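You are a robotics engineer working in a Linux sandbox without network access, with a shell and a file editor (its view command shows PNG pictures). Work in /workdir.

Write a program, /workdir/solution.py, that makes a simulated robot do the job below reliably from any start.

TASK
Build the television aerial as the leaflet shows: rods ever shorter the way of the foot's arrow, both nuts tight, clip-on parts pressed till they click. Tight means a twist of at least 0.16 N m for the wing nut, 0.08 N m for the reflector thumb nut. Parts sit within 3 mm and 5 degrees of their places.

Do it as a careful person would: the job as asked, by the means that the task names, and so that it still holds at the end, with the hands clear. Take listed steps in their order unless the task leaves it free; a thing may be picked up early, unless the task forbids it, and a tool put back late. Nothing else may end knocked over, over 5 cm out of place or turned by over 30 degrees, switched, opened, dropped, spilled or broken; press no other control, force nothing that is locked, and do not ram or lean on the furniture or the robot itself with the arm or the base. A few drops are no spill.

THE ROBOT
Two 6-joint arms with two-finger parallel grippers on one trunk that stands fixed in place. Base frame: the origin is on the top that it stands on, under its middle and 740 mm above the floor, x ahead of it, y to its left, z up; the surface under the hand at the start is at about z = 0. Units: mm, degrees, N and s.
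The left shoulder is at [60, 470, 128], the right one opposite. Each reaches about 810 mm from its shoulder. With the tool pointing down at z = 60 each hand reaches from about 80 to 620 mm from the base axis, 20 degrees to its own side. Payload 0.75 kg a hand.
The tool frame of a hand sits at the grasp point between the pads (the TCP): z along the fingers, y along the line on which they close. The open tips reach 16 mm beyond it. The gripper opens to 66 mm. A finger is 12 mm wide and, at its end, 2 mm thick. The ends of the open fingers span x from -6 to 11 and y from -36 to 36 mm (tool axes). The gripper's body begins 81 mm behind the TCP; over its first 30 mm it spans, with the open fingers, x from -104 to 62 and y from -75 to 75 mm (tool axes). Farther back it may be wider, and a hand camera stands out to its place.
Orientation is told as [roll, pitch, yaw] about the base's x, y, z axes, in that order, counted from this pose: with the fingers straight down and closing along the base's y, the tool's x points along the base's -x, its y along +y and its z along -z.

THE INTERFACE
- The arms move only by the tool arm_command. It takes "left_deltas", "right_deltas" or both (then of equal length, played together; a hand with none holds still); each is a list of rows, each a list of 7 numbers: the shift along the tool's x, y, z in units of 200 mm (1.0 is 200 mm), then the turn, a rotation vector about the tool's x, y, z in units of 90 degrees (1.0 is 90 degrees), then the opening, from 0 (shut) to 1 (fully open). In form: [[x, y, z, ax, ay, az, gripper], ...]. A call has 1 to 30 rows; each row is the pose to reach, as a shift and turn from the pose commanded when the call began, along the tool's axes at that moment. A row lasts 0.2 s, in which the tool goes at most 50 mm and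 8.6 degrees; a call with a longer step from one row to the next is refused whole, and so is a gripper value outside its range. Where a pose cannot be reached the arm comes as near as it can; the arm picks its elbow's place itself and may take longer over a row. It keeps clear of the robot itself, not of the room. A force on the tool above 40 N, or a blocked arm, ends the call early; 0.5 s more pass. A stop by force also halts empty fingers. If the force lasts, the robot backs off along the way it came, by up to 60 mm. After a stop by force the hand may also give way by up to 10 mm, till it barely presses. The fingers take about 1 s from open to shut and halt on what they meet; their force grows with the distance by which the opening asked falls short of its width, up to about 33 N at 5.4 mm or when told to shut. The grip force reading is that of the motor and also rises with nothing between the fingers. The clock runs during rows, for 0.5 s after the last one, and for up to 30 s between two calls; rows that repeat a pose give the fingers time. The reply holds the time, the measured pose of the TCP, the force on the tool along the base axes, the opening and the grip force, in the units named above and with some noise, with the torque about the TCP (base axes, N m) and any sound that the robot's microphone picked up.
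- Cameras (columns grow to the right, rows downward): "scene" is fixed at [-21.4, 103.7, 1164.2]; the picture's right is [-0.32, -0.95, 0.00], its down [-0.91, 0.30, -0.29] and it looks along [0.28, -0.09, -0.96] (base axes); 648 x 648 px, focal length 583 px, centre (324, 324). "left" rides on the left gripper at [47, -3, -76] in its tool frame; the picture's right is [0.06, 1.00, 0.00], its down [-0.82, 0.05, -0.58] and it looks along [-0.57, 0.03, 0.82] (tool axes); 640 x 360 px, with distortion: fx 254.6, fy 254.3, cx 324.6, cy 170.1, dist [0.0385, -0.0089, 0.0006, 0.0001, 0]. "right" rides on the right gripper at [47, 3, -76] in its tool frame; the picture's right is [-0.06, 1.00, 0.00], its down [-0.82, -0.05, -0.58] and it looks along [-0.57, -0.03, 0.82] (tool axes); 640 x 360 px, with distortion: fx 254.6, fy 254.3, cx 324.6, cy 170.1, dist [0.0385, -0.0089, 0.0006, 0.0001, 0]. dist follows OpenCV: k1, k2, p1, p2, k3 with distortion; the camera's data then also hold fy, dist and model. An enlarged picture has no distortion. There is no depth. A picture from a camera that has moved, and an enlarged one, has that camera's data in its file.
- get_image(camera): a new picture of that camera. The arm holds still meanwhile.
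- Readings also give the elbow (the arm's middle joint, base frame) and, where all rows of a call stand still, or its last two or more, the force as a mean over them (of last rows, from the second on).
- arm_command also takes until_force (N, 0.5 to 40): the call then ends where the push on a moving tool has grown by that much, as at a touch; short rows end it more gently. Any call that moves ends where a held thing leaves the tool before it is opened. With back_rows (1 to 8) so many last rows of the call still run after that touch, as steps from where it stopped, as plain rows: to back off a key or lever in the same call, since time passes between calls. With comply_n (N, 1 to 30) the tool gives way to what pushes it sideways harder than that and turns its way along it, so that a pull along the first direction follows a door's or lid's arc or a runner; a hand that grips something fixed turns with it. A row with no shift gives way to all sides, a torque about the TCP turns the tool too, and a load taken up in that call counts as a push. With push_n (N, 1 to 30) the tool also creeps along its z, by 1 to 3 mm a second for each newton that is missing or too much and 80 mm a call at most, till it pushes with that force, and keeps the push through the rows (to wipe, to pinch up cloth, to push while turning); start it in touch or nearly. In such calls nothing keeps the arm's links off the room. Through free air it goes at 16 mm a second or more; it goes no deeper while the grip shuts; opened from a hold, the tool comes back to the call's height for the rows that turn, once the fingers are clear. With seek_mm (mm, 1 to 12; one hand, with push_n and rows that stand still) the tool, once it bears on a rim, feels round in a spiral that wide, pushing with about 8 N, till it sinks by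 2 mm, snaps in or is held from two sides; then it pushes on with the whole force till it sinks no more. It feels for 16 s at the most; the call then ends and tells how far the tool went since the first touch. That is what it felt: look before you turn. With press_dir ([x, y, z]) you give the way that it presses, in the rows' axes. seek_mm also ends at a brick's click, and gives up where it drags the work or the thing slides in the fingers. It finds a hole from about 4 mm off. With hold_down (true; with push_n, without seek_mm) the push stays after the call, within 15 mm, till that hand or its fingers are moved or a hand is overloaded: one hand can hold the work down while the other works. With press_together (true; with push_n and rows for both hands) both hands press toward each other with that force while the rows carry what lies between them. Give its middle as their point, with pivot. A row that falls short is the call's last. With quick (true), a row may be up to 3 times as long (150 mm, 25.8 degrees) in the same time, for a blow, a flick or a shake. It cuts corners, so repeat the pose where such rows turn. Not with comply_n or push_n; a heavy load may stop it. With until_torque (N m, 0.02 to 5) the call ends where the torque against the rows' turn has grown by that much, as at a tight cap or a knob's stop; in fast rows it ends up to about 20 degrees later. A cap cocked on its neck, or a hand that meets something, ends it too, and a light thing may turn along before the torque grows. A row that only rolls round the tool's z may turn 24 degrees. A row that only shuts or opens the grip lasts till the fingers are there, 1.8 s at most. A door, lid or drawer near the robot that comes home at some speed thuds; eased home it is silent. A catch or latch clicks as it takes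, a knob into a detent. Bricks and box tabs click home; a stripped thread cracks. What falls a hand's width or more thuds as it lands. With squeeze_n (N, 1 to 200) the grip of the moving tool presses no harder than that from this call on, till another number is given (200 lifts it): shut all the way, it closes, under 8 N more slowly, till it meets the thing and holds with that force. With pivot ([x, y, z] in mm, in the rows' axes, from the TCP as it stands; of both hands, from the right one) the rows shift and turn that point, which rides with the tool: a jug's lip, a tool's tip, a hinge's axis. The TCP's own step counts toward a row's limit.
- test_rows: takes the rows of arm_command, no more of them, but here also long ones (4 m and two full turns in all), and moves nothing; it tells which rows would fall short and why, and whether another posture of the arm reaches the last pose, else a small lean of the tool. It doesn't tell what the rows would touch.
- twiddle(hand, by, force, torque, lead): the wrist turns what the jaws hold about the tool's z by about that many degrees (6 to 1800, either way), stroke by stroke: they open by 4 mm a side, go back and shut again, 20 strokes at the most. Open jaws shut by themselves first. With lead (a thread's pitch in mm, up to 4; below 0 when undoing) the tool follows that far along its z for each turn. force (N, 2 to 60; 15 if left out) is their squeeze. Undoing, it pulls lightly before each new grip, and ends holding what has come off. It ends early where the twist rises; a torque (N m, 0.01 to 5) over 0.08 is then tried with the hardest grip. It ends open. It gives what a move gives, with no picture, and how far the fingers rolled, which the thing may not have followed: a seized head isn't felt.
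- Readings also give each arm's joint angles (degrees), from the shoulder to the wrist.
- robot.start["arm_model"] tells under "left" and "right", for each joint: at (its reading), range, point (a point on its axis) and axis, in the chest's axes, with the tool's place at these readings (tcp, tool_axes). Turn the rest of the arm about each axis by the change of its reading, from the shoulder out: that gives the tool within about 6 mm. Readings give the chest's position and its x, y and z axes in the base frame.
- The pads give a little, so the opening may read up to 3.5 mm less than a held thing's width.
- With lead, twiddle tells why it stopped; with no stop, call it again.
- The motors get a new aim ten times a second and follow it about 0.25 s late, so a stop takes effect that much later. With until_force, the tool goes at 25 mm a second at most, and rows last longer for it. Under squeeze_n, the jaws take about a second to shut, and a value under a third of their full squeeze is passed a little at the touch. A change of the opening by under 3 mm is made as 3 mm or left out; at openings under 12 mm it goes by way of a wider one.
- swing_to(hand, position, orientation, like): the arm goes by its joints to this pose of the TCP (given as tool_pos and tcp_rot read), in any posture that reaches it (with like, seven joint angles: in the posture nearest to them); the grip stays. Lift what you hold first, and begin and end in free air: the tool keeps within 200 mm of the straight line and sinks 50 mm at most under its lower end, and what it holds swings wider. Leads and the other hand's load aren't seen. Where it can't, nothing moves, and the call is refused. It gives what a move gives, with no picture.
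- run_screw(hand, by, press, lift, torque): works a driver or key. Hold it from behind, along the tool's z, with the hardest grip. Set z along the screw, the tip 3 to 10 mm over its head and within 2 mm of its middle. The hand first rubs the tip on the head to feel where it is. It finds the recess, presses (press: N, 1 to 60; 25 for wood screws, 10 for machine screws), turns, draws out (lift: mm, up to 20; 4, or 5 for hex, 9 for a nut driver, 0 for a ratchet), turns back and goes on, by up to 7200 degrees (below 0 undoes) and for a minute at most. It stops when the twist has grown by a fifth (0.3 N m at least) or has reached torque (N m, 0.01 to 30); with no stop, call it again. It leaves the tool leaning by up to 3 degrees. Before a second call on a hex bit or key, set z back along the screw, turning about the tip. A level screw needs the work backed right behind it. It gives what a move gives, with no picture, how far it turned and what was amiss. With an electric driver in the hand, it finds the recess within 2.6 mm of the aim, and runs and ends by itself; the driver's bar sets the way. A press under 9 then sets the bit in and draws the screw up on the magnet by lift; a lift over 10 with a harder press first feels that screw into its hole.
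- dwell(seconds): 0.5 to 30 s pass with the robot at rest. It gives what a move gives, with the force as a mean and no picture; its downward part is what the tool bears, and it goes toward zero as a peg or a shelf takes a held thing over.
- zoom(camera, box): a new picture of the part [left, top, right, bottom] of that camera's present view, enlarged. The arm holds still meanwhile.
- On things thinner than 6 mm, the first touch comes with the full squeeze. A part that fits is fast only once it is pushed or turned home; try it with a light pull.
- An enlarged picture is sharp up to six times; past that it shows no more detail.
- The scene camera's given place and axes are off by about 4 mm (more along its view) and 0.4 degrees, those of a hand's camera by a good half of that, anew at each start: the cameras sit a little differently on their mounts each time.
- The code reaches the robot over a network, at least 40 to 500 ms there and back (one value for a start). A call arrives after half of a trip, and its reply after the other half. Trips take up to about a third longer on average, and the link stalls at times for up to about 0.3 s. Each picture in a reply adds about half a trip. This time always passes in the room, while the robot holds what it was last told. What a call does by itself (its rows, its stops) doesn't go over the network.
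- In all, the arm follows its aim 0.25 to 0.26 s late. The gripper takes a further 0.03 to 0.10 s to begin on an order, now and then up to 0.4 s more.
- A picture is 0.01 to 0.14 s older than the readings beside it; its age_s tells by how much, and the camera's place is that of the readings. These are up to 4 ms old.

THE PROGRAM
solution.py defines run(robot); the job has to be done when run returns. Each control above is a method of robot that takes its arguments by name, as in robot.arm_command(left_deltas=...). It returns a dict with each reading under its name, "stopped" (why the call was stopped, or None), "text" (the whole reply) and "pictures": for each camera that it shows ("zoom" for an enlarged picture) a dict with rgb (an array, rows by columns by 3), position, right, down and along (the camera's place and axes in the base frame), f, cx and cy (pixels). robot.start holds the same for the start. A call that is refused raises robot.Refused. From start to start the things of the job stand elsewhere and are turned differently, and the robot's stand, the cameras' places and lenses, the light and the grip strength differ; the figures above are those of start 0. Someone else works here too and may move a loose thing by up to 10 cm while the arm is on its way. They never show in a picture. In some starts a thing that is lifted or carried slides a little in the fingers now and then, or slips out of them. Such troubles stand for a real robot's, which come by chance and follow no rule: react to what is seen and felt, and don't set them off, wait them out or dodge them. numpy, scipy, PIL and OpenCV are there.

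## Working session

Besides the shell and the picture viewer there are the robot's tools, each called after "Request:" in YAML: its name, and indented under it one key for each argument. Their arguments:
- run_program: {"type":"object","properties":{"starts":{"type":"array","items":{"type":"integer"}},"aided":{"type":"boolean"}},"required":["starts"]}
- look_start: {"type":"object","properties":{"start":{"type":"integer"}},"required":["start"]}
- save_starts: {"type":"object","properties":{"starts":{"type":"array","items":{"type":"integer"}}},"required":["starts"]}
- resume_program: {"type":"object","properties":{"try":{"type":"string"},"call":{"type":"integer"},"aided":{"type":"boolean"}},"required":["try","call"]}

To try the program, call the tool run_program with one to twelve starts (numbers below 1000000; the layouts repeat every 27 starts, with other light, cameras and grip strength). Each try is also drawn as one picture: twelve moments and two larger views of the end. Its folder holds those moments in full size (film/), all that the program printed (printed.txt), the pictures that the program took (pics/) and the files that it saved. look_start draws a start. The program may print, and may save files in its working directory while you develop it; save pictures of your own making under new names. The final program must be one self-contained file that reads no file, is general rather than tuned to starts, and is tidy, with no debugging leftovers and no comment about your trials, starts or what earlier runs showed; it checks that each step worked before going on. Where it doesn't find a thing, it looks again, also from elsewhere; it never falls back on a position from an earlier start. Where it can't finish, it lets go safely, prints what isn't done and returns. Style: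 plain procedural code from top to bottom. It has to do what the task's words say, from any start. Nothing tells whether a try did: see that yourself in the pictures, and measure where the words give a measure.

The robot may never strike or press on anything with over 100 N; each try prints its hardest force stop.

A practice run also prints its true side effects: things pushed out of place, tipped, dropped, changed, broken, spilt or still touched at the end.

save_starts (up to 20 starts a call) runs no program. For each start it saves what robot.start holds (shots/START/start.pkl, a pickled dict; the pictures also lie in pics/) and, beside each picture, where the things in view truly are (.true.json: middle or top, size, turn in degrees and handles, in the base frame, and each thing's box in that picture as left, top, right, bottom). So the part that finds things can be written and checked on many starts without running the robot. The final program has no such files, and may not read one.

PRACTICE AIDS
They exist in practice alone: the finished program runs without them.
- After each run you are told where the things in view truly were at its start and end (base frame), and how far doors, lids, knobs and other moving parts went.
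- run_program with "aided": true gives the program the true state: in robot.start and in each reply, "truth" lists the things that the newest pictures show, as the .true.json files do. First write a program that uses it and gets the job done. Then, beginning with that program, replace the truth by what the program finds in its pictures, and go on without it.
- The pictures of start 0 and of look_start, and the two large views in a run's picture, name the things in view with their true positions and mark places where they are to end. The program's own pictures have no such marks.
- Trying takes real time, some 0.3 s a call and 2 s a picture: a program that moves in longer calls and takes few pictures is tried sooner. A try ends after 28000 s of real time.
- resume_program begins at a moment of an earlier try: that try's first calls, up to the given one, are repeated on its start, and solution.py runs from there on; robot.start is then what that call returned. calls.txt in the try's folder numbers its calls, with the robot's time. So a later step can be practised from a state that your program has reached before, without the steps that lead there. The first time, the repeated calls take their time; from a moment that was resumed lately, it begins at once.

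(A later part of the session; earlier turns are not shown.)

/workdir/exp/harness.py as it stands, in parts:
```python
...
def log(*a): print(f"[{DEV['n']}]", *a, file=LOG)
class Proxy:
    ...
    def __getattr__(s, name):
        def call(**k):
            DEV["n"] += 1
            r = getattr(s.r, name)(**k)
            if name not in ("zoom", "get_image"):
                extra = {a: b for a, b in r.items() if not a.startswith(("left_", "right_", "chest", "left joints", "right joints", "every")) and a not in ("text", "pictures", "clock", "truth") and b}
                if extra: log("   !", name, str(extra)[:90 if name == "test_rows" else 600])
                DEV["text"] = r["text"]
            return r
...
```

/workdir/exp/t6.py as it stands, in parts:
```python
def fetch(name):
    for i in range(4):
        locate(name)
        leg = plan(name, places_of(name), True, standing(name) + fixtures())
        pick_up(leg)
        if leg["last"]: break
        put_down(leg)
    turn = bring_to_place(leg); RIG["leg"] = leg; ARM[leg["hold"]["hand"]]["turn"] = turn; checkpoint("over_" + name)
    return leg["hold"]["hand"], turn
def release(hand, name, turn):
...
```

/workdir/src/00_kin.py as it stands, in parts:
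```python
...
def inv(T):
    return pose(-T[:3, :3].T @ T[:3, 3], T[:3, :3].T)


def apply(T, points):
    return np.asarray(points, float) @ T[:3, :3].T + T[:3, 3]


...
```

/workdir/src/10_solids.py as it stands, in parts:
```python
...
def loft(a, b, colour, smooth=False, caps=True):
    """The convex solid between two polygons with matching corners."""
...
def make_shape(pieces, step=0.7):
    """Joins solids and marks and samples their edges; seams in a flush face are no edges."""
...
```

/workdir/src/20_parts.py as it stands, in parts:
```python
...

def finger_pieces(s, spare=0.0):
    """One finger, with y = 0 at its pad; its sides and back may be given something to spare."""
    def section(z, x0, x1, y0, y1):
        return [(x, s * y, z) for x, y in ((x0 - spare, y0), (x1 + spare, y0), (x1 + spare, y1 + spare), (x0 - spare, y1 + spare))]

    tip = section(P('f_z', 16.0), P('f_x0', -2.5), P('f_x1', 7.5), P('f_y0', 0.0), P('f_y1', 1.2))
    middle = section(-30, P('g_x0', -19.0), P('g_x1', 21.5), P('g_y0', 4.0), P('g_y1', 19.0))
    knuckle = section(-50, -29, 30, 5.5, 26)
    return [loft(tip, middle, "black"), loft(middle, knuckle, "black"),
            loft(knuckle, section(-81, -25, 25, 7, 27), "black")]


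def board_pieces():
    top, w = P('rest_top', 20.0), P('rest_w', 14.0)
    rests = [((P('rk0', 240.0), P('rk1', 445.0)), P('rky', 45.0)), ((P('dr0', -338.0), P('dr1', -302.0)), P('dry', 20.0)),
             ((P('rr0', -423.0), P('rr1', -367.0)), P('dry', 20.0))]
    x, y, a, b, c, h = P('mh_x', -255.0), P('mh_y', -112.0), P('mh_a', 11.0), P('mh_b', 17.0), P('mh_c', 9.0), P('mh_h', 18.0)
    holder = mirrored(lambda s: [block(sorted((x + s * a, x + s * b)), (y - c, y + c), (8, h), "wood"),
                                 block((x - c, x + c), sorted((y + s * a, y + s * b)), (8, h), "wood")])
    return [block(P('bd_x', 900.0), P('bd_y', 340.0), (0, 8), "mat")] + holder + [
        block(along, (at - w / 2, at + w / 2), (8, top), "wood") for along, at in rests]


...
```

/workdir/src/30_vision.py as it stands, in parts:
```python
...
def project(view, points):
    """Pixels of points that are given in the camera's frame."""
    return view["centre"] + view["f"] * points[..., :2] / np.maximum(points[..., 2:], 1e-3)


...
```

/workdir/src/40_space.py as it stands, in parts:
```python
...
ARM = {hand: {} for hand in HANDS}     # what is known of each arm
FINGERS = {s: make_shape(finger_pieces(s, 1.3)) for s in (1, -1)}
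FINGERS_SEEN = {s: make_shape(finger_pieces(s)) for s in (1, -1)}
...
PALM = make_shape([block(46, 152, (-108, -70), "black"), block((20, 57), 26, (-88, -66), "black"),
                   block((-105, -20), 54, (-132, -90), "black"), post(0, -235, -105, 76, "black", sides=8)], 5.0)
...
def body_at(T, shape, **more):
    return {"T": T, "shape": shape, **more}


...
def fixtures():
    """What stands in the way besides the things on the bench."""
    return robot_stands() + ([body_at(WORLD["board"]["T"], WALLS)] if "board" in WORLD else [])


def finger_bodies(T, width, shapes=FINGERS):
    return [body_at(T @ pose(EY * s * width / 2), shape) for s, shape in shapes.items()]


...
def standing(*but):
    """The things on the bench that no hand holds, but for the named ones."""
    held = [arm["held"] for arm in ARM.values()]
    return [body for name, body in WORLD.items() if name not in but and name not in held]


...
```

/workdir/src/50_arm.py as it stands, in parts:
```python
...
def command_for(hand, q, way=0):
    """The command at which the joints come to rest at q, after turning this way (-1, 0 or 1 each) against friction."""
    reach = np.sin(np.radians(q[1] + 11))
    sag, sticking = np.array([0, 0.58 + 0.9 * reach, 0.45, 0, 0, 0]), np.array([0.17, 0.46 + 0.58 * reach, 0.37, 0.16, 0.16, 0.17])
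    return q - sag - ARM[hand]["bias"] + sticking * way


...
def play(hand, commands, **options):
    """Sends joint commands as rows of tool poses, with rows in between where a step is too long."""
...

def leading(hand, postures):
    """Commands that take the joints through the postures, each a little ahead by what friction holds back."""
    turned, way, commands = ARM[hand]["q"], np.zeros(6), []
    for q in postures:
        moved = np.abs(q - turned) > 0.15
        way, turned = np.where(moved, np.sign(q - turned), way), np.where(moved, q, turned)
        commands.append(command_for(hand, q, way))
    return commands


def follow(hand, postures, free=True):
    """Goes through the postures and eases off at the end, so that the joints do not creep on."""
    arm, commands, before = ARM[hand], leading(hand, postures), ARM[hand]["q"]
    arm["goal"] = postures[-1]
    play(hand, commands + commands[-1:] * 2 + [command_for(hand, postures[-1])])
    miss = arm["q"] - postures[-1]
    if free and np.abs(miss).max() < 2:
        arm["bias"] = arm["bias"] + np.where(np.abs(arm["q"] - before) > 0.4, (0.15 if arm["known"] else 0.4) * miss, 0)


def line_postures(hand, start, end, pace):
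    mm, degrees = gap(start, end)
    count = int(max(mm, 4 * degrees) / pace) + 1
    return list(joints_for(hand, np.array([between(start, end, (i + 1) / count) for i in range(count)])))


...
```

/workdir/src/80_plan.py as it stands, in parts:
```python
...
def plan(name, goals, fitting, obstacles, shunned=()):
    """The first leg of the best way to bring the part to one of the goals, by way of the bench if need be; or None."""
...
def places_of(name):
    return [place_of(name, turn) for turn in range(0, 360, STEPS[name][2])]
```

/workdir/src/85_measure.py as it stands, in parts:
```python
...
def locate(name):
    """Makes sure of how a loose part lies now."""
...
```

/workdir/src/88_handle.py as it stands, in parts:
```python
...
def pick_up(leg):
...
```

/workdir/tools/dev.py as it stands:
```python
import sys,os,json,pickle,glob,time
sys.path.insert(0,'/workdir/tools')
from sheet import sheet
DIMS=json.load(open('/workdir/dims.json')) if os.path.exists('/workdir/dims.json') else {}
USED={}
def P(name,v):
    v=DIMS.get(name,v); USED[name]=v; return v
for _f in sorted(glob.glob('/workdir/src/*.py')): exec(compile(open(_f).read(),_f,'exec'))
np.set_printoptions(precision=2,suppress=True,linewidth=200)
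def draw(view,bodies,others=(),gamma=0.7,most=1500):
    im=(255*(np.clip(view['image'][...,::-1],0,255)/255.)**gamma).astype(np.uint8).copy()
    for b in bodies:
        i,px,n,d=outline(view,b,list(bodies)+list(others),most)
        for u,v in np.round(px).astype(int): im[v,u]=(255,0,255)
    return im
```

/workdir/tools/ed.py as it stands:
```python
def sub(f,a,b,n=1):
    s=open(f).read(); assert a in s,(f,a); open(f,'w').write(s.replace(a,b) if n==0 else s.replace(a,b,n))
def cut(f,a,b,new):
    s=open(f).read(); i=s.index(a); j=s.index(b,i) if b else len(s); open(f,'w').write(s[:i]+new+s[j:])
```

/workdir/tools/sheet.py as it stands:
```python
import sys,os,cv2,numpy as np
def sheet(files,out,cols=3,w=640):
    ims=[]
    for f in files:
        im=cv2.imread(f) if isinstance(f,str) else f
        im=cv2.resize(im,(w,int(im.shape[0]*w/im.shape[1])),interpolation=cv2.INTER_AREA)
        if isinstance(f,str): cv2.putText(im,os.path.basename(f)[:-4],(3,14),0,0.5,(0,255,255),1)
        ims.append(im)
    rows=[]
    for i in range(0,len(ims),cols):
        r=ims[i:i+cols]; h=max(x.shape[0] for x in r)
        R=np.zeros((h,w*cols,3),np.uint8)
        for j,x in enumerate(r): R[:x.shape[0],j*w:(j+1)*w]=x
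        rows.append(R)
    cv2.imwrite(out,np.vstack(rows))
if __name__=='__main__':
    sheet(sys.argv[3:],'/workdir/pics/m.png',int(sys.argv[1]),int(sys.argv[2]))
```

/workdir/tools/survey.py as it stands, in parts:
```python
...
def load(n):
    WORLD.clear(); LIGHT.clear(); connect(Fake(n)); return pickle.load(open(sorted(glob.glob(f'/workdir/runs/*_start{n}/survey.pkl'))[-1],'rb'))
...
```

```bash
cd /workdir; cat > /tmp/e.py <<'E'
import sys; sys.path.insert(0,'/workdir/tools')
from dev import *
V=pickle.load(open('/workdir/runs/020_start0/d.pkl','rb')); rows=[]
for T,w,views in V:
    B=finger_bodies(T,w,FINGERS_SEEN)+[body_at(T,PALM)]; ims=[]
    for v in views:
        im=(255*(np.clip(v['image'][...,::-1],0,255)/255.)**0.55).astype(np.uint8).copy()
        for b in B:
            for p,q in zip(*b['shape']['ends']):
                a=project(v,apply(inv(v['camera']['T'])@b['T'],np.array([p,q]))); cv2.line(im,tuple(np.int32(a[0]*16)),tuple(np.int32(a[1]*16)),(255,0,255),1,cv2.LINE_AA,4)
        ims.append(cv2.resize(im,(640,358)))
    rows.append(np.hstack(ims))
cv2.imwrite('/workdir/pics/m.png',np.vstack(rows)); print(len(rows))
E
python /tmp/e.py
```

```text
4
```

View /workdir/pics/m.png

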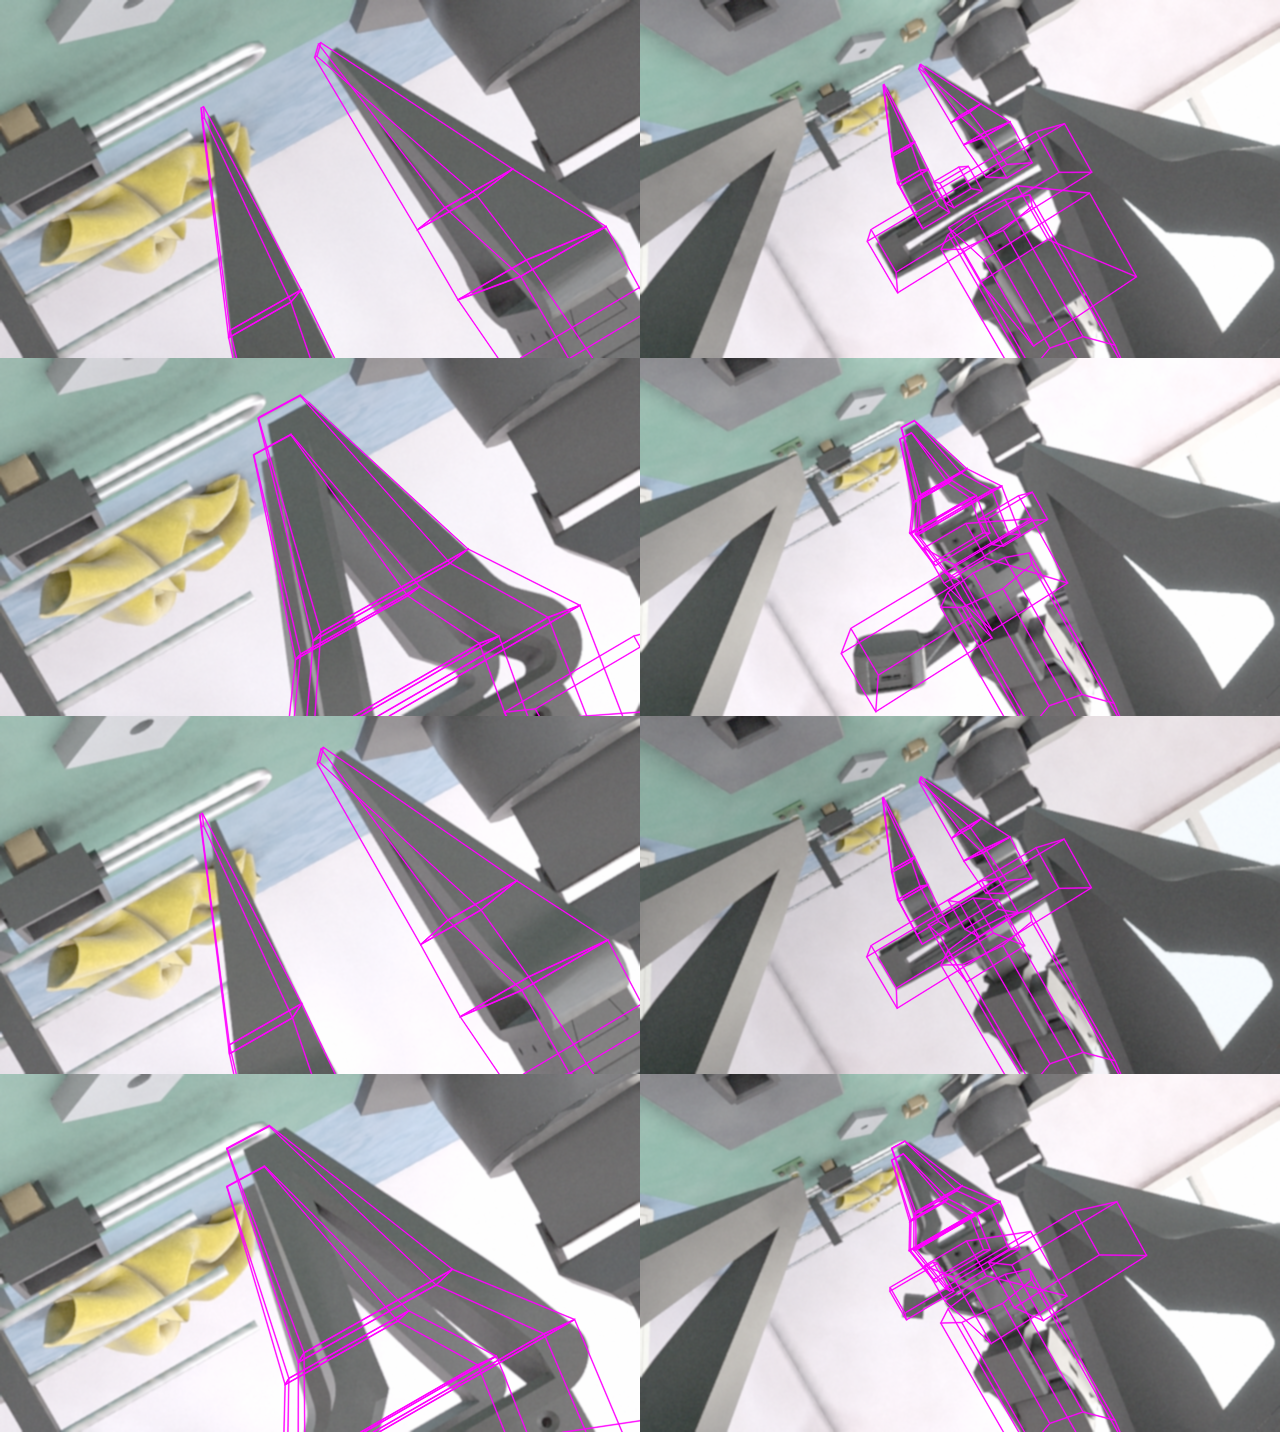

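```bash
cd /workdir; python - <<'E'
import sys; sys.path.insert(0,'tools')
from ed import *
cut('src/20_parts.py',"def finger_pieces","def board_pieces",'''def finger_pieces(s, sections):
    """One finger, with y = 0 at its pad, from its cross-sections (z, x from, x to, y from, y to)."""
    rings = [[(x0, s * y0, z), (x1, s * y0, z), (x1, s * y1, z), (x0, s * y1, z)] for z, x0, x1, y0, y1 in sections]
    return [loft(a, b, "black") for a, b in zip(rings, rings[1:])]


FINGER_AS_SEEN = [(16, -1.4, 8.7, -0.4, 0.2), (-30, -14.9, 18.2, 2.7, 19.7), (-50, -29, 30, 5.5, 26), (-81, -25, 25, 7, 27)]
FINGER_HULL = [(16.3, -2, 9.3, -0.2, 1.2), (-50, -29.5, 30.5, 3, 27), (-81, -27, 27, 4, 28)]


''')
cut('src/40_space.py',"FINGERS = ","PALM = ",'''FINGERS = {s: make_shape(finger_pieces(s, FINGER_HULL)) for s in (1, -1)}
FINGERS_SEEN = {s: make_shape(finger_pieces(s, FINGER_AS_SEEN)) for s in (1, -1)}
FINGERTIPS = {s: make_shape(finger_pieces(s, FINGER_AS_SEEN[:2])) for s in (1, -1)}
''')
f='src/50_arm.py'
cut(f,"def leading","def line_postures",'''def leading(hand, postures):
    """Commands that take the joints through the postures, each a little ahead by what friction holds back."""
    turned, way, commands = ARM[hand]["q"], np.zeros(6), []
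    for q in postures:
        moved = np.abs(q - turned) > (0.06, 0.15, 0.15, 0.1, 0.12, 0.1)
        way, turned = np.where(moved, np.sign(q - turned), way), np.where(moved, q, turned)
        commands.append(command_for(hand, q, way))
    return commands


def follow(hand, postures, free=True):
    """Goes through the postures and eases off at the end, so that the joints do not creep on."""
    arm, commands = ARM[hand], leading(hand, postures)
    arm["goal"] = postures[-1]
    play(hand, commands + commands[-1:] * 2 + [command_for(hand, postures[-1])])
    miss = arm["q"] - postures[-1]
    if free and np.abs(miss).max() < 2.5:
        arm["bias"] = arm["bias"] + (0.3 if arm["known"] else 0.5) * miss


''')
sub('exp/t6.py',"""        locate(name)
        leg = plan(name, places_of(name), True, standing(name) + fixtures())
        pick_up(leg)
""","""        locate(name)
        leg = plan(name, places_of(name), True, standing(name) + fixtures())
        try: pick_up(leg)
        except Trouble as e:
            if "lie as" not in str(e): raise
            continue
""")
E
python tools/build.py exp/harness.py exp/t6.py && python -c "import solution"; rm -f log.txt
```

```text
2085 lines
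```

Request:
run_program:
  starts: [0,1]

```text
start 0: the program ran to its end; ended at 170 s after 100 calls; force stops 0; side effects: none; picture: runs/021_start0/film.png
truly, at the start (base frame, mm): aerial boom middle [103.0, -77.0, 12.0], turned -95.0 degrees; boom clamp middle [158.0, -344.0, 10.0], turned 174.0 degrees; reflector grid middle [411.0, 456.0, 58.0], turned 97.0 degrees; balun board middle [400.0, 285.0, 24.0], turned -90.0 degrees; aerial mast middle [151.0, 312.0, 15.0], turned 7.0 degrees; wing nut middle [229.0, -373.0, 15.0], turned 19.0 degrees; red aerial rod middle [385.0, -330.0, 21.0], turned -90.0 degrees; orange aerial rod middle [385.0, -225.0, 21.0], turned -90.0 degrees; yellow aerial rod middle [385.0, -400.0, 21.0], turned -90.0 degrees; green aerial rod middle [385.0, -295.0, 21.0], turned -90.0 degrees; blue aerial rod middle [385.0, -365.0, 21.0], turned -90.0 degrees; white aerial rod middle [385.0, -260.0, 21.0], turned -90.0 degrees; reflector thumb nut middle [177.0, -306.0, 15.0], turned -132.0 degrees; dipole loop middle [360.0, 350.0, 26.0], turned -90.0 degrees; grey dipole lid middle [298.0, 257.0, 13.0], turned -127.0 degrees; red dust cap middle [469.0, 307.0, 17.0], turned 77.0 degrees
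truly, at the end (base frame, mm): aerial boom middle [103.0, -77.0, 12.0], turned -95.0 degrees; boom clamp middle [158.0, -344.0, 10.0], turned 174.0 degrees; reflector grid middle [411.0, 456.0, 58.0], turned 97.0 degrees; balun board middle [400.0, 285.0, 24.0], turned -90.0 degrees; aerial mast middle [365.0, 30.0, 84.0], turned 90.0 degrees; wing nut middle [229.0, -373.0, 15.0], turned 19.0 degrees; red aerial rod middle [385.0, -330.0, 21.0], turned -90.0 degrees; orange aerial rod middle [385.0, -225.0, 21.0], turned -90.0 degrees; yellow aerial rod middle [385.0, -400.0, 21.0], turned -90.0 degrees; green aerial rod middle [385.0, -295.0, 21.0], turned -90.0 degrees; blue aerial rod middle [385.0, -365.0, 21.0], turned -90.0 degrees; white aerial rod middle [385.0, -260.0, 21.0], turned -90.0 degrees; reflector thumb nut middle [177.0, -306.0, 15.0], turned -132.0 degrees; dipole loop middle [360.0, 350.0, 26.0], turned -90.0 degrees; grey dipole lid middle [298.0, 257.0, 13.0], turned -127.0 degrees; red dust cap middle [469.0, 307.0, 17.0], turned 77.0 degrees
Traceback (most recent call last):
  File "solution.py", line 2074, in run
    name = "boom"; hand, turn = fetch(name); entry = STEPS[name][3]
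                                ~~~~~^^^^^^
  File "solution.py", line 2049, in fetch
    locate(name)
    ~~~~~~^^^^^^
  File "solution.py", line 1831, in locate
    if inspect(name):
       ~~~~~~~^^^^^^
  File "solution.py", line 2003, in g
    try: r = f(*a, **k)
             ~^^^^^^^^^
  File "solution.py", line 1792, in inspect
    if ARM[hand]["held"] or not go_and_look(hand, aim, (far, far + 50), (65, 50)):
                                ~~~~~~~~~~~^^^^^^^^^^^^^^^^^^^^^^^^^^^^^^^^^^^^^^
  File "solution.py", line 1062, in go_and_look
    travel(hand, T)
    ~~~~~~^^^^^^^^^
  File "solution.py", line 945, in travel
    rest(OTHER[hand])
    ~~~~^^^^^^^^^^^^^
  File "solution.py", line 971, in rest
    travel(hand, modelled_pose(hand, rest_posture(hand), ARM[hand]["model"]))
    ~~~~~~^^^^^^^^^^^^^^^^^^^^^^^^^^^^^^^^^^^^^^^^^^^^^^^^^^^^^^^^^^^^^^^^^^^
  File "solution.py", line 950, in travel
    raise Trouble(f"the {hand} arm has no free way")
<run_path>.Trouble: the left arm has no free way
calls 100 cpu 43

start 1: the program ran to its end; ended at 517 s after 302 calls; force stops 0; side effects: aerial boom is still touched; picture: runs/021_start1/film.png
truly, at the start (base frame, mm): aerial boom middle [205.0, 20.0, 20.0], turned -90.0 degrees; boom clamp middle [113.0, -293.0, 6.0], turned -138.0 degrees; reflector grid middle [388.0, 418.0, 58.0], turned -86.0 degrees; balun board middle [400.0, 285.0, 24.0], turned -90.0 degrees; aerial mast middle [168.0, 307.0, 18.0], turned 142.0 degrees; wing nut middle [213.0, -397.0, 15.0], turned 169.0 degrees; red aerial rod middle [385.0, -330.0, 21.0], turned -90.0 degrees; orange aerial rod middle [385.0, -225.0, 21.0], turned -90.0 degrees; yellow aerial rod middle [385.0, -400.0, 21.0], turned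 -90.0 degrees; green aerial rod middle [385.0, -295.0, 21.0], turned -90.0 degrees; blue aerial rod middle [385.0, -365.0, 21.0], turned -90.0 degrees; white aerial rod middle [385.0, -260.0, 21.0], turned -90.0 degrees; reflector thumb nut middle [273.0, -269.0, 15.0], turned 37.0 degrees; dipole loop middle [360.0, 350.0, 26.0], turned -90.0 degrees; grey dipole lid middle [315.0, 285.0, 13.0], turned -90.0 degrees; aerial foot middle [365.0, 30.0, 28.0], turned -90.0 degrees
truly, at the end (base frame, mm): aerial boom middle [361.0, 30.0, 164.0], turned -91.0 degrees; boom clamp middle [113.0, -293.0, 6.0], turned -138.0 degrees; reflector grid middle [388.0, 418.0, 58.0], turned -86.0 degrees; balun board middle [400.0, 285.0, 24.0], turned -90.0 degrees; aerial mast middle [365.0, 30.0, 83.0], turned 90.0 degrees; red aerial rod middle [385.0, -330.0, 21.0], turned -90.0 degrees; orange aerial rod middle [385.0, -225.0, 21.0], turned -90.0 degrees; yellow aerial rod middle [385.0, -400.0, 21.0], turned -90.0 degrees; green aerial rod middle [385.0, -295.0, 21.0], turned -90.0 degrees; blue aerial rod middle [385.0, -365.0, 21.0], turned -90.0 degrees; white aerial rod middle [385.0, -260.0, 21.0], turned -90.0 degrees; reflector thumb nut middle [273.0, -269.0, 15.0], turned 37.0 degrees; dipole loop middle [360.0, 350.0, 26.0], turned -90.0 degrees; grey dipole lid middle [315.0, 285.0, 13.0], turned -90.0 degrees; red dust cap middle [508.0, 296.0, 17.0], turned -93.0 degrees; aerial foot middle [365.0, 30.0, 28.0], turned -90.0 degrees
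calls 302 cpu 67
```

```bash
cd /workdir; cat > tools/lg.sh <<'E'
#!/bin/bash
# lg.sh run from [to]: compact log
awk -v a=${2:-0} -v b=${3:-999999} '{ if (match($0,/^\[[0-9]+\]/)) n=substr($0,2,RLENGTH-2)+0; if (n>=a && n<=b) print }' /workdir/runs/$1/log.txt | grep -v "test_rows" | sed -E 's/(board|leaflet|tray):[0-9.x]+ //g; s/ +/ /g' | cut -c1-${W:-170}
E
chmod +x tools/lg.sh; tools/lg.sh 021_start0 47 | grep -v "^ "; tools/lg.sh 021_start1 100 | grep -v "grip\|observe"
```

```text
[47] checkpoint survey
[47] > inspect mast
[52] recognise mast {'score': 1.03, 'edges': 0.73, 'colour': 0.59, 'shown': 1.0, 'seen': 865.0} off [1.9 3.8]
[52] observe left d[-0.1 -1.06 -0.93]/0.5 lid:0.94x315 boom:0.95x327 mast:0.90x1276 moved [ 1.37 -0.55 -2.58]/5.1
[52] < inspect True
[52] > plan mast [2] True [22]
[53] < plan leg(mast,left,w20,room 4,legs 1)
[53] > pick_up leg(mast,left,w20,room 4,legs 1)
[58] observe left d[-0.4 -1.22 -0.23]/0.5 dipole:0.66x660 mast:0.89x1500 moved [-0.59 0.61 2.66]/1.8
[60] settle 1 calls, miss [-0.24 -0.45 -0.88] 0.4 bias [-0.16 -0.01 -0.06 0.01 -0.05 -0.21] F [ 0.1 -1. 0.1]
[63] settle 3 calls, miss [-0.1 0.31 -1.07] 0.4 bias [-0.16 -0.01 -0.06 0.01 -0.05 -0.21] F [-0.2 1. -1.1]
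[67] observe left d[-0.25 -0.08 1.02]/0.3 dipole:0.80x364 mast:0.93x365 
[67] grip [-0.21 0.2 1.56] [ 0.75 -1.34 0.83] width 19.2
[69] > station right [365.86 29.83 48.11] [2] [3]
[76] observe left d[-0.33 -0.59 2.23]/0.1 right d[-1.12 -1.35 -1.93]/0.2 foot:0.80x959 dipole:0.65x819 reflector:0.89x713 lid:0.92x454 boom:0.96x313 balun:0.76x674 cap:0.
[76] grip [0.14 0.04 1.14] [ 1.01 -0.08 0.72] width 19.2
[76] offset mast [ 0.08 -3.85 39.2 ] [-1.56 -0.17 0.15]
[81] observe left d[ 0.29 -0.23 -0.64]/0.2 right d[ 0.51 -0.56 -0.37]/0.3 foot:0.73x900 dipole:0.71x883 reflector:0.86x826 lid:0.97x178 boom:0.98x311 balun:0.82x676 cap:0
[81] grip [-0.04 0.12 1.31] [0.77 0.22 0.59] width 18.9
[81] offset mast [ 2.58 -1.84 26.15] [-0.7 0.11 0.43]
[86] observe left d[0.18 1.4 0.66]/0.1 right d[0.32 0.93 0.38]/0.2 foot:0.75x906 dipole:0.67x881 reflector:0.83x814 lid:0.97x196 boom:0.96x300 balun:0.84x620 cap:0.86x111
[86] grip [0. 0.14 1.26] [0.62 0.1 0.55] width 18.9
[86] offset mast [ 0.62 -1.66 29.53] [-0.11 -0.23 0.09]
[86] checkpoint over_mast
[87] offset mast [1.89 0.41 0.58] [ 0.08 -0.12 -0.1 ]
[87] lag [ 0.28 -1.73 1.95] F [ 0.3 -3.5 0.8] M [0.02 0.05 0.1 ] w 18.9
[87] > let_go left 5
[93] observe left d[-0.08 0.37 -0.17]/0.6 right d[-0.66 -0.73 -0.12]/0.1 foot:0.83x1616 dipole:0.68x874 reflector:0.89x801 lid:0.98x236 boom:1.00x298 orange:0.63x46 balun
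[93] offset mast [ 0.22 0.4 -0.11] [-0.3 0.03 0.1 ]
[93] checkpoint mast
[93] > inspect boom
[100] recognise boom {'score': 0.79, 'edges': 0.62, 'colour': 0.35, 'shown': 0.67, 'seen': 1439.0} off [ 33.5 176.5]
[100] < inspect False
[100] > inspect boom
[100] < inspect TROUBLE the left arm has no free way
Traceback (most recent call last):
<run_path>.Trouble: the left arm has no free way
[100] cpu 43
[105] offset mast [-0.18 -1.05 40.36] [ 0.22 -0.32 -0.64]
[110] offset mast [ 0.73 -0.11 28.34] [0.05 0.26 0.18]
[110] checkpoint over_mast
[111] offset mast [-0.28 -0.16 0.34] [ 0.02 0.14 -0.07]
[111] lag [ 0.17 -0.16 1.73] F [-0.6 -4.7 -1. ] M [ 0.02 -0.06 0.05] w 19.0
[111] > let_go right 5
[117] offset mast [ 0.23 -0.09 0.08] [0.18 0.07 0.19]
[117] checkpoint mast
[117] > inspect boom
[125] recognise boom {'score': 1.23, 'edges': 0.83, 'colour': 0.79, 'shown': 0.83, 'seen': 1270.0} off [4.2 5.1]
[125] < inspect True
[125] > plan boom [1] True [23]
[125] < plan leg(boom,left,w15,room 6,legs 1)
[125] > pick_up leg(boom,left,w15,room 6,legs 1)
[134] settle 1 calls, miss [-1.29 0.63 -0.33] 0.3 bias [ 0.02 -0.07 0.08 -0.06 -0.02 -0.07] F [ 0.6 -0.6 -1. ]
[135] settle 1 calls, miss [ 0.38 -0.21 0.16] 0.2 bias [ 0.02 -0.07 0.08 -0.06 -0.02 -0.07] F [ 1.2 -0.7 -0.6]
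[140] > station right [370.92 32.22 159.12] [2] [3]
[147] offset boom [ 1.64 1.55 39.75] [-0.5 -0.15 -0.18]
[152] offset boom [ 0.36 -0.02 23.69] [0.04 0.11 0.05]
[157] offset boom [ 0.07 -0.29 33.04] [0.18 0.05 0.15]
[162] offset boom [-0.35 0.35 27.62] [-0.17 -0.15 -0.08]
[162] checkpoint over_boom
[163] offset boom [ 1.04 0.12 23.7 ] [ 0.33 -0.42 -0.01]
[163] lag [ 0.03 -0.97 4.57] F [-2.6 3.7 -0.5] M [-0.11 -0.1 0.03] w 14.6
[165] offset boom [ 0.48 0.64 23.6 ] [ 0.43 -0.6 0.32]
[165] lag [ 0.53 -0.38 4.46] F [ 2.5 -4.9 3.4] M [-0.01 0.08 0. ] w 14.6
[167] offset boom [ 0.52 -0.38 23.73] [ 0.33 -0.71 0.33]
[167] lag [-0.48 -0.4 4.58] F [ 4.5 -7.5 8.2] M [0.04 0.07 0. ] w 14.6
[169] offset boom [ 0.47 1.42 23.61] [ 0.34 -0.62 0.11]
[169] lag [ 1.33 -0.38 4.47] F [ 2.2 -5.1 4.3] M [0. 0.06 0. ] w 14.6
[171] offset boom [ 1.1 -0.39 23.52] [ 0.34 -0.63 -0.18]
[171] lag [-0.47 -0.99 4.37] F [ 1.1 -1.9 2.5] M [-0.12 0.01 -0.02] w 14.6
[173] offset boom [ 0.22 -0.61 23.51] [ 0.34 -0.63 -0.17]
[173] lag [-0.69 -0.11 4.36] F [ 4.6 -6.7 6. ] M [ 0.06 0.13 -0.04] w 14.6
[175] offset boom [-0.35 1.08 23.48] [ 0.34 -0.44 -0.2 ]
[175] lag [1.01 0.41 4.35] F [ 0.8 -0.6 2.8] M [0. 0.08 0. ] w 14.6
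[177] offset boom [-0.11 -0.01 23.5 ] [ 0.34 -0.53 -0.08]
[177] lag [-0.09 0.2 4.36] F [ 0.7 -2.4 3. ] M [-0.01 0.05 -0.01] w 14.6
[179] offset boom [-0.46 0.39 24.07] [ 0.33 -0.33 -0. ]
[179] lag [0.31 0.52 4.96] F [-4.1 7.1 -3.3] M [-0.06 -0.13 0.02] w 14.6
[181] offset boom [ 0.17 0.42 23.58] [ 0.43 -0.51 0.11]
[181] lag [ 0.32 -0.09 4.46] F [ 4. -4.9 4.7] M [0.08 0.11 0.05] w 14.6
[186] offset boom [ 0.14 0.89 30.74] [ 0.36 -0. 0.65]
[187] offset boom [ 0.54 -0.45 25.52] [-0.13 0.03 -0.12]
[187] 361.4
[188] ! arm_command {'the left tool went since the first touch': [0.3, -0.4, -0.2]}
[188] clock: 378.9 left_tool_pos: [362.9, 28.3, 165.8] left_tcp_ro 378.9
[188] offset boom [ 2.12 0.92 22.93] [ 1.13 -1.54 -0.63]
[188] lag [ 0. -0.01 -0.11] F [-0.37 0.54 9.13] M [-0.09 -0.12 0.03] w 14.6
[192] offset boom [ 0.84 0.21 23.31] [ 1.34 -1.8 -0.55]
[192] offset boom [ 0.84 0.21 23.31] [ 1.34 -1.8 -0.55]
[198] offset boom [ 1.32 -0.17 24.21] [ 0.2 -0.3 -0.05]
[203] offset boom [ 0.2 -0.52 32.83] [ 0.43 -0.22 -0.37]
[204] offset boom [ 0.97 2.73 23.96] [ 0.02 -0.04 -0.14]
[204] 391.4
[205] ! arm_command {'the left tool went since the first touch': [-0.2, 0.5, -0.1]}
[205] clock: 408.9 left_tool_pos: [365.7, 29.4, 166.1] left_tcp_ro 408.9
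[205] offset boom [ 1.39 3.32 23.71] [ 1.6 -2.3 1.13]
[205] lag [ 0.01 -0.01 -0.14] F [-0.22 0.26 9.19] M [0.04 0.09 0.02] w 14.6
[209] offset boom [ 1.09 3.27 23.74] [ 1.61 -2.37 1.06]
[209] offset boom [ 1.09 3.27 23.74] [ 1.61 -2.37 1.06]
[215] offset boom [ 3.35 1.02 29.51] [ 1.43 -1.75 -0.21]
[220] offset boom [ 1.31 1.32 38.43] [ 0.39 -1.07 -0.05]
[225] offset boom [ 0.64 1.41 31.71] [ 0.15 -0.36 0.8 ]
[226] offset boom [-1.33 0.33 32.1 ] [ 0.47 -0.69 -0.04]
[226] 425.4
[227] ! arm_command {'the left tool went since the first touch': [0.9, -1.1, -0.1]}
[227] clock: 443.3 left_tool_pos: [364.8, 29.9, 165.8] left_tcp_ro 443.3
[227] offset boom [ 1.16 3.1 22.84] [ 1.63 -2.37 1.22]
[227] lag [ 0.01 -0.01 -0.16] F [-0.01 -0.18 8.72] M [ 0.1 0.09 -0.01] w 14.6
[231] offset boom [-2.2 3.2 22.54] [ 2.05 -3.49 0.17]
[231] offset boom [-2.2 3.2 22.54] [ 2.05 -3.49 0.17]
[237] offset boom [ 1.19 1.07 26.27] [ 1.1 -1.44 0.23]
[242] offset boom [ 1.68 0.71 41.09] [ 0.98 -1.34 0.11]
[247] offset boom [-1.1 1.39 37.36] [ 0.39 -0.96 0.07]
[252] offset boom [-0.13 1.28 33.71] [ 0.39 -0.39 0.82]
[254] offset boom [ 1.02 -1.15 27.55] [-0.02 0.05 0.03]
[254] 465.0
[255] ! arm_command {'the left tool went since the first touch': [0.9, -1.1, -1.0]}
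[255] clock: 482.7 left_tool_pos: [363.2, 26.2, 164.9] left_tcp_ro 482.7
[255] offset boom [ 3.77 1.14 22.29] [ 1.35 -1.84 -0.63]
[255] lag [ 0.01 -0.01 -0.14] F [-0.71 0.71 8.85] M [ 0. -0.05 0.04] w 14.6
[259] offset boom [ 1.96 -0.16 23.29] [ 2.04 -2.47 -0.4 ]
[259] offset boom [ 1.96 -0.16 23.29] [ 2.04 -2.47 -0.4 ]
[265] offset boom [ 5.25 1.27 27.39] [ 0.93 -0.79 0.14]
[270] offset boom [-0.77 1.11 34.5 ] [ 0.1 -0.41 -1.18]
[275] offset boom [ 0.12 -0.62 32.36] [0.5 0.17 0.95]
[276] offset boom [-1.09 -0.74 32.34] [ 0.45 -0.59 0.02]
[276] 498.6
[277] ! arm_command {'stopped': 'stopped in row 3 (left hand): it sank and bears again, or is held from two sides; the commanded pose is now the measured one', 'the left 
[277] clock: 500.8 left_tool_pos: [362.0, 31.7, 165.3] left_tcp_ro 500.8
[277] offset boom [-1.13 -0.62 24.35] [ 0.76 -0.99 0.04]
[277] lag [ 0.01 -0.01 -0.21] F [ 3.34 -5.03 4.24] M [-0.15 -0.01 0. ] w 14.6
[281] offset boom [ 0.34 -0.26 23.99] [ 0.41 -1.34 -0.2 ]
[281] offset boom [ 0.34 -0.26 23.99] [ 0.41 -1.34 -0.2 ]
[287] offset boom [-0.49 -0.3 33.88] [ 0.54 -0.84 0.05]
[292] offset boom [-0.81 0.05 37.33] [ 0.44 -0.44 -0.09]
[297] offset boom [-1.34 -0.49 34.61] [ 0.23 -0.13 0.07]
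[302] offset boom [-1. -0.12 32.45] [ 0.13 -0.06 -0.08]
[302] cpu 67
```

```bash
cd /workdir; ls; wc -l src/*.py exp/*.py tools/*; ls runs | tail -20
```

```text
cal005.pkl
dims.json
exp
pics
runs
shots
solution.py
src
start0
tools
   125 src/00_kin.py
    98 src/10_solids.py
   158 src/20_parts.py
   214 src/30_vision.py
    92 src/40_space.py
   284 src/50_arm.py
    93 src/60_look.py
   312 src/70_find.py
   149 src/75_survey.py
   175 src/80_plan.py
   163 src/85_measure.py
    95 src/88_handle.py
    16 exp/collect.py
    88 exp/harness.py
    46 exp/settle.py
    28 exp/t1.py
    23 exp/t2.py
    21 exp/t3.py
    21 exp/t4.py
    21 exp/t5.py
    39 exp/t6.py
    14 exp/t7.py
    40 tools/ba.py
     8 tools/build.py
    15 tools/dev.py
     4 tools/ed.py
    52 tools/fit005.py
     3 tools/lg.sh
    26 tools/mock.py
    18 tools/ortho.py
    17 tools/sheet.py
    12 tools/start1.py
    29 tools/survey.py
  2499 total
012_start14
012_start16
012_start2
012_start7
012_start9
013_start0
013_start1
014_start0
015_start0
016_start0
016_start1
017_start0
017_start1
017_start2
018_start0
019_start0
019_start1
020_start0
021_start0
021_start1
```

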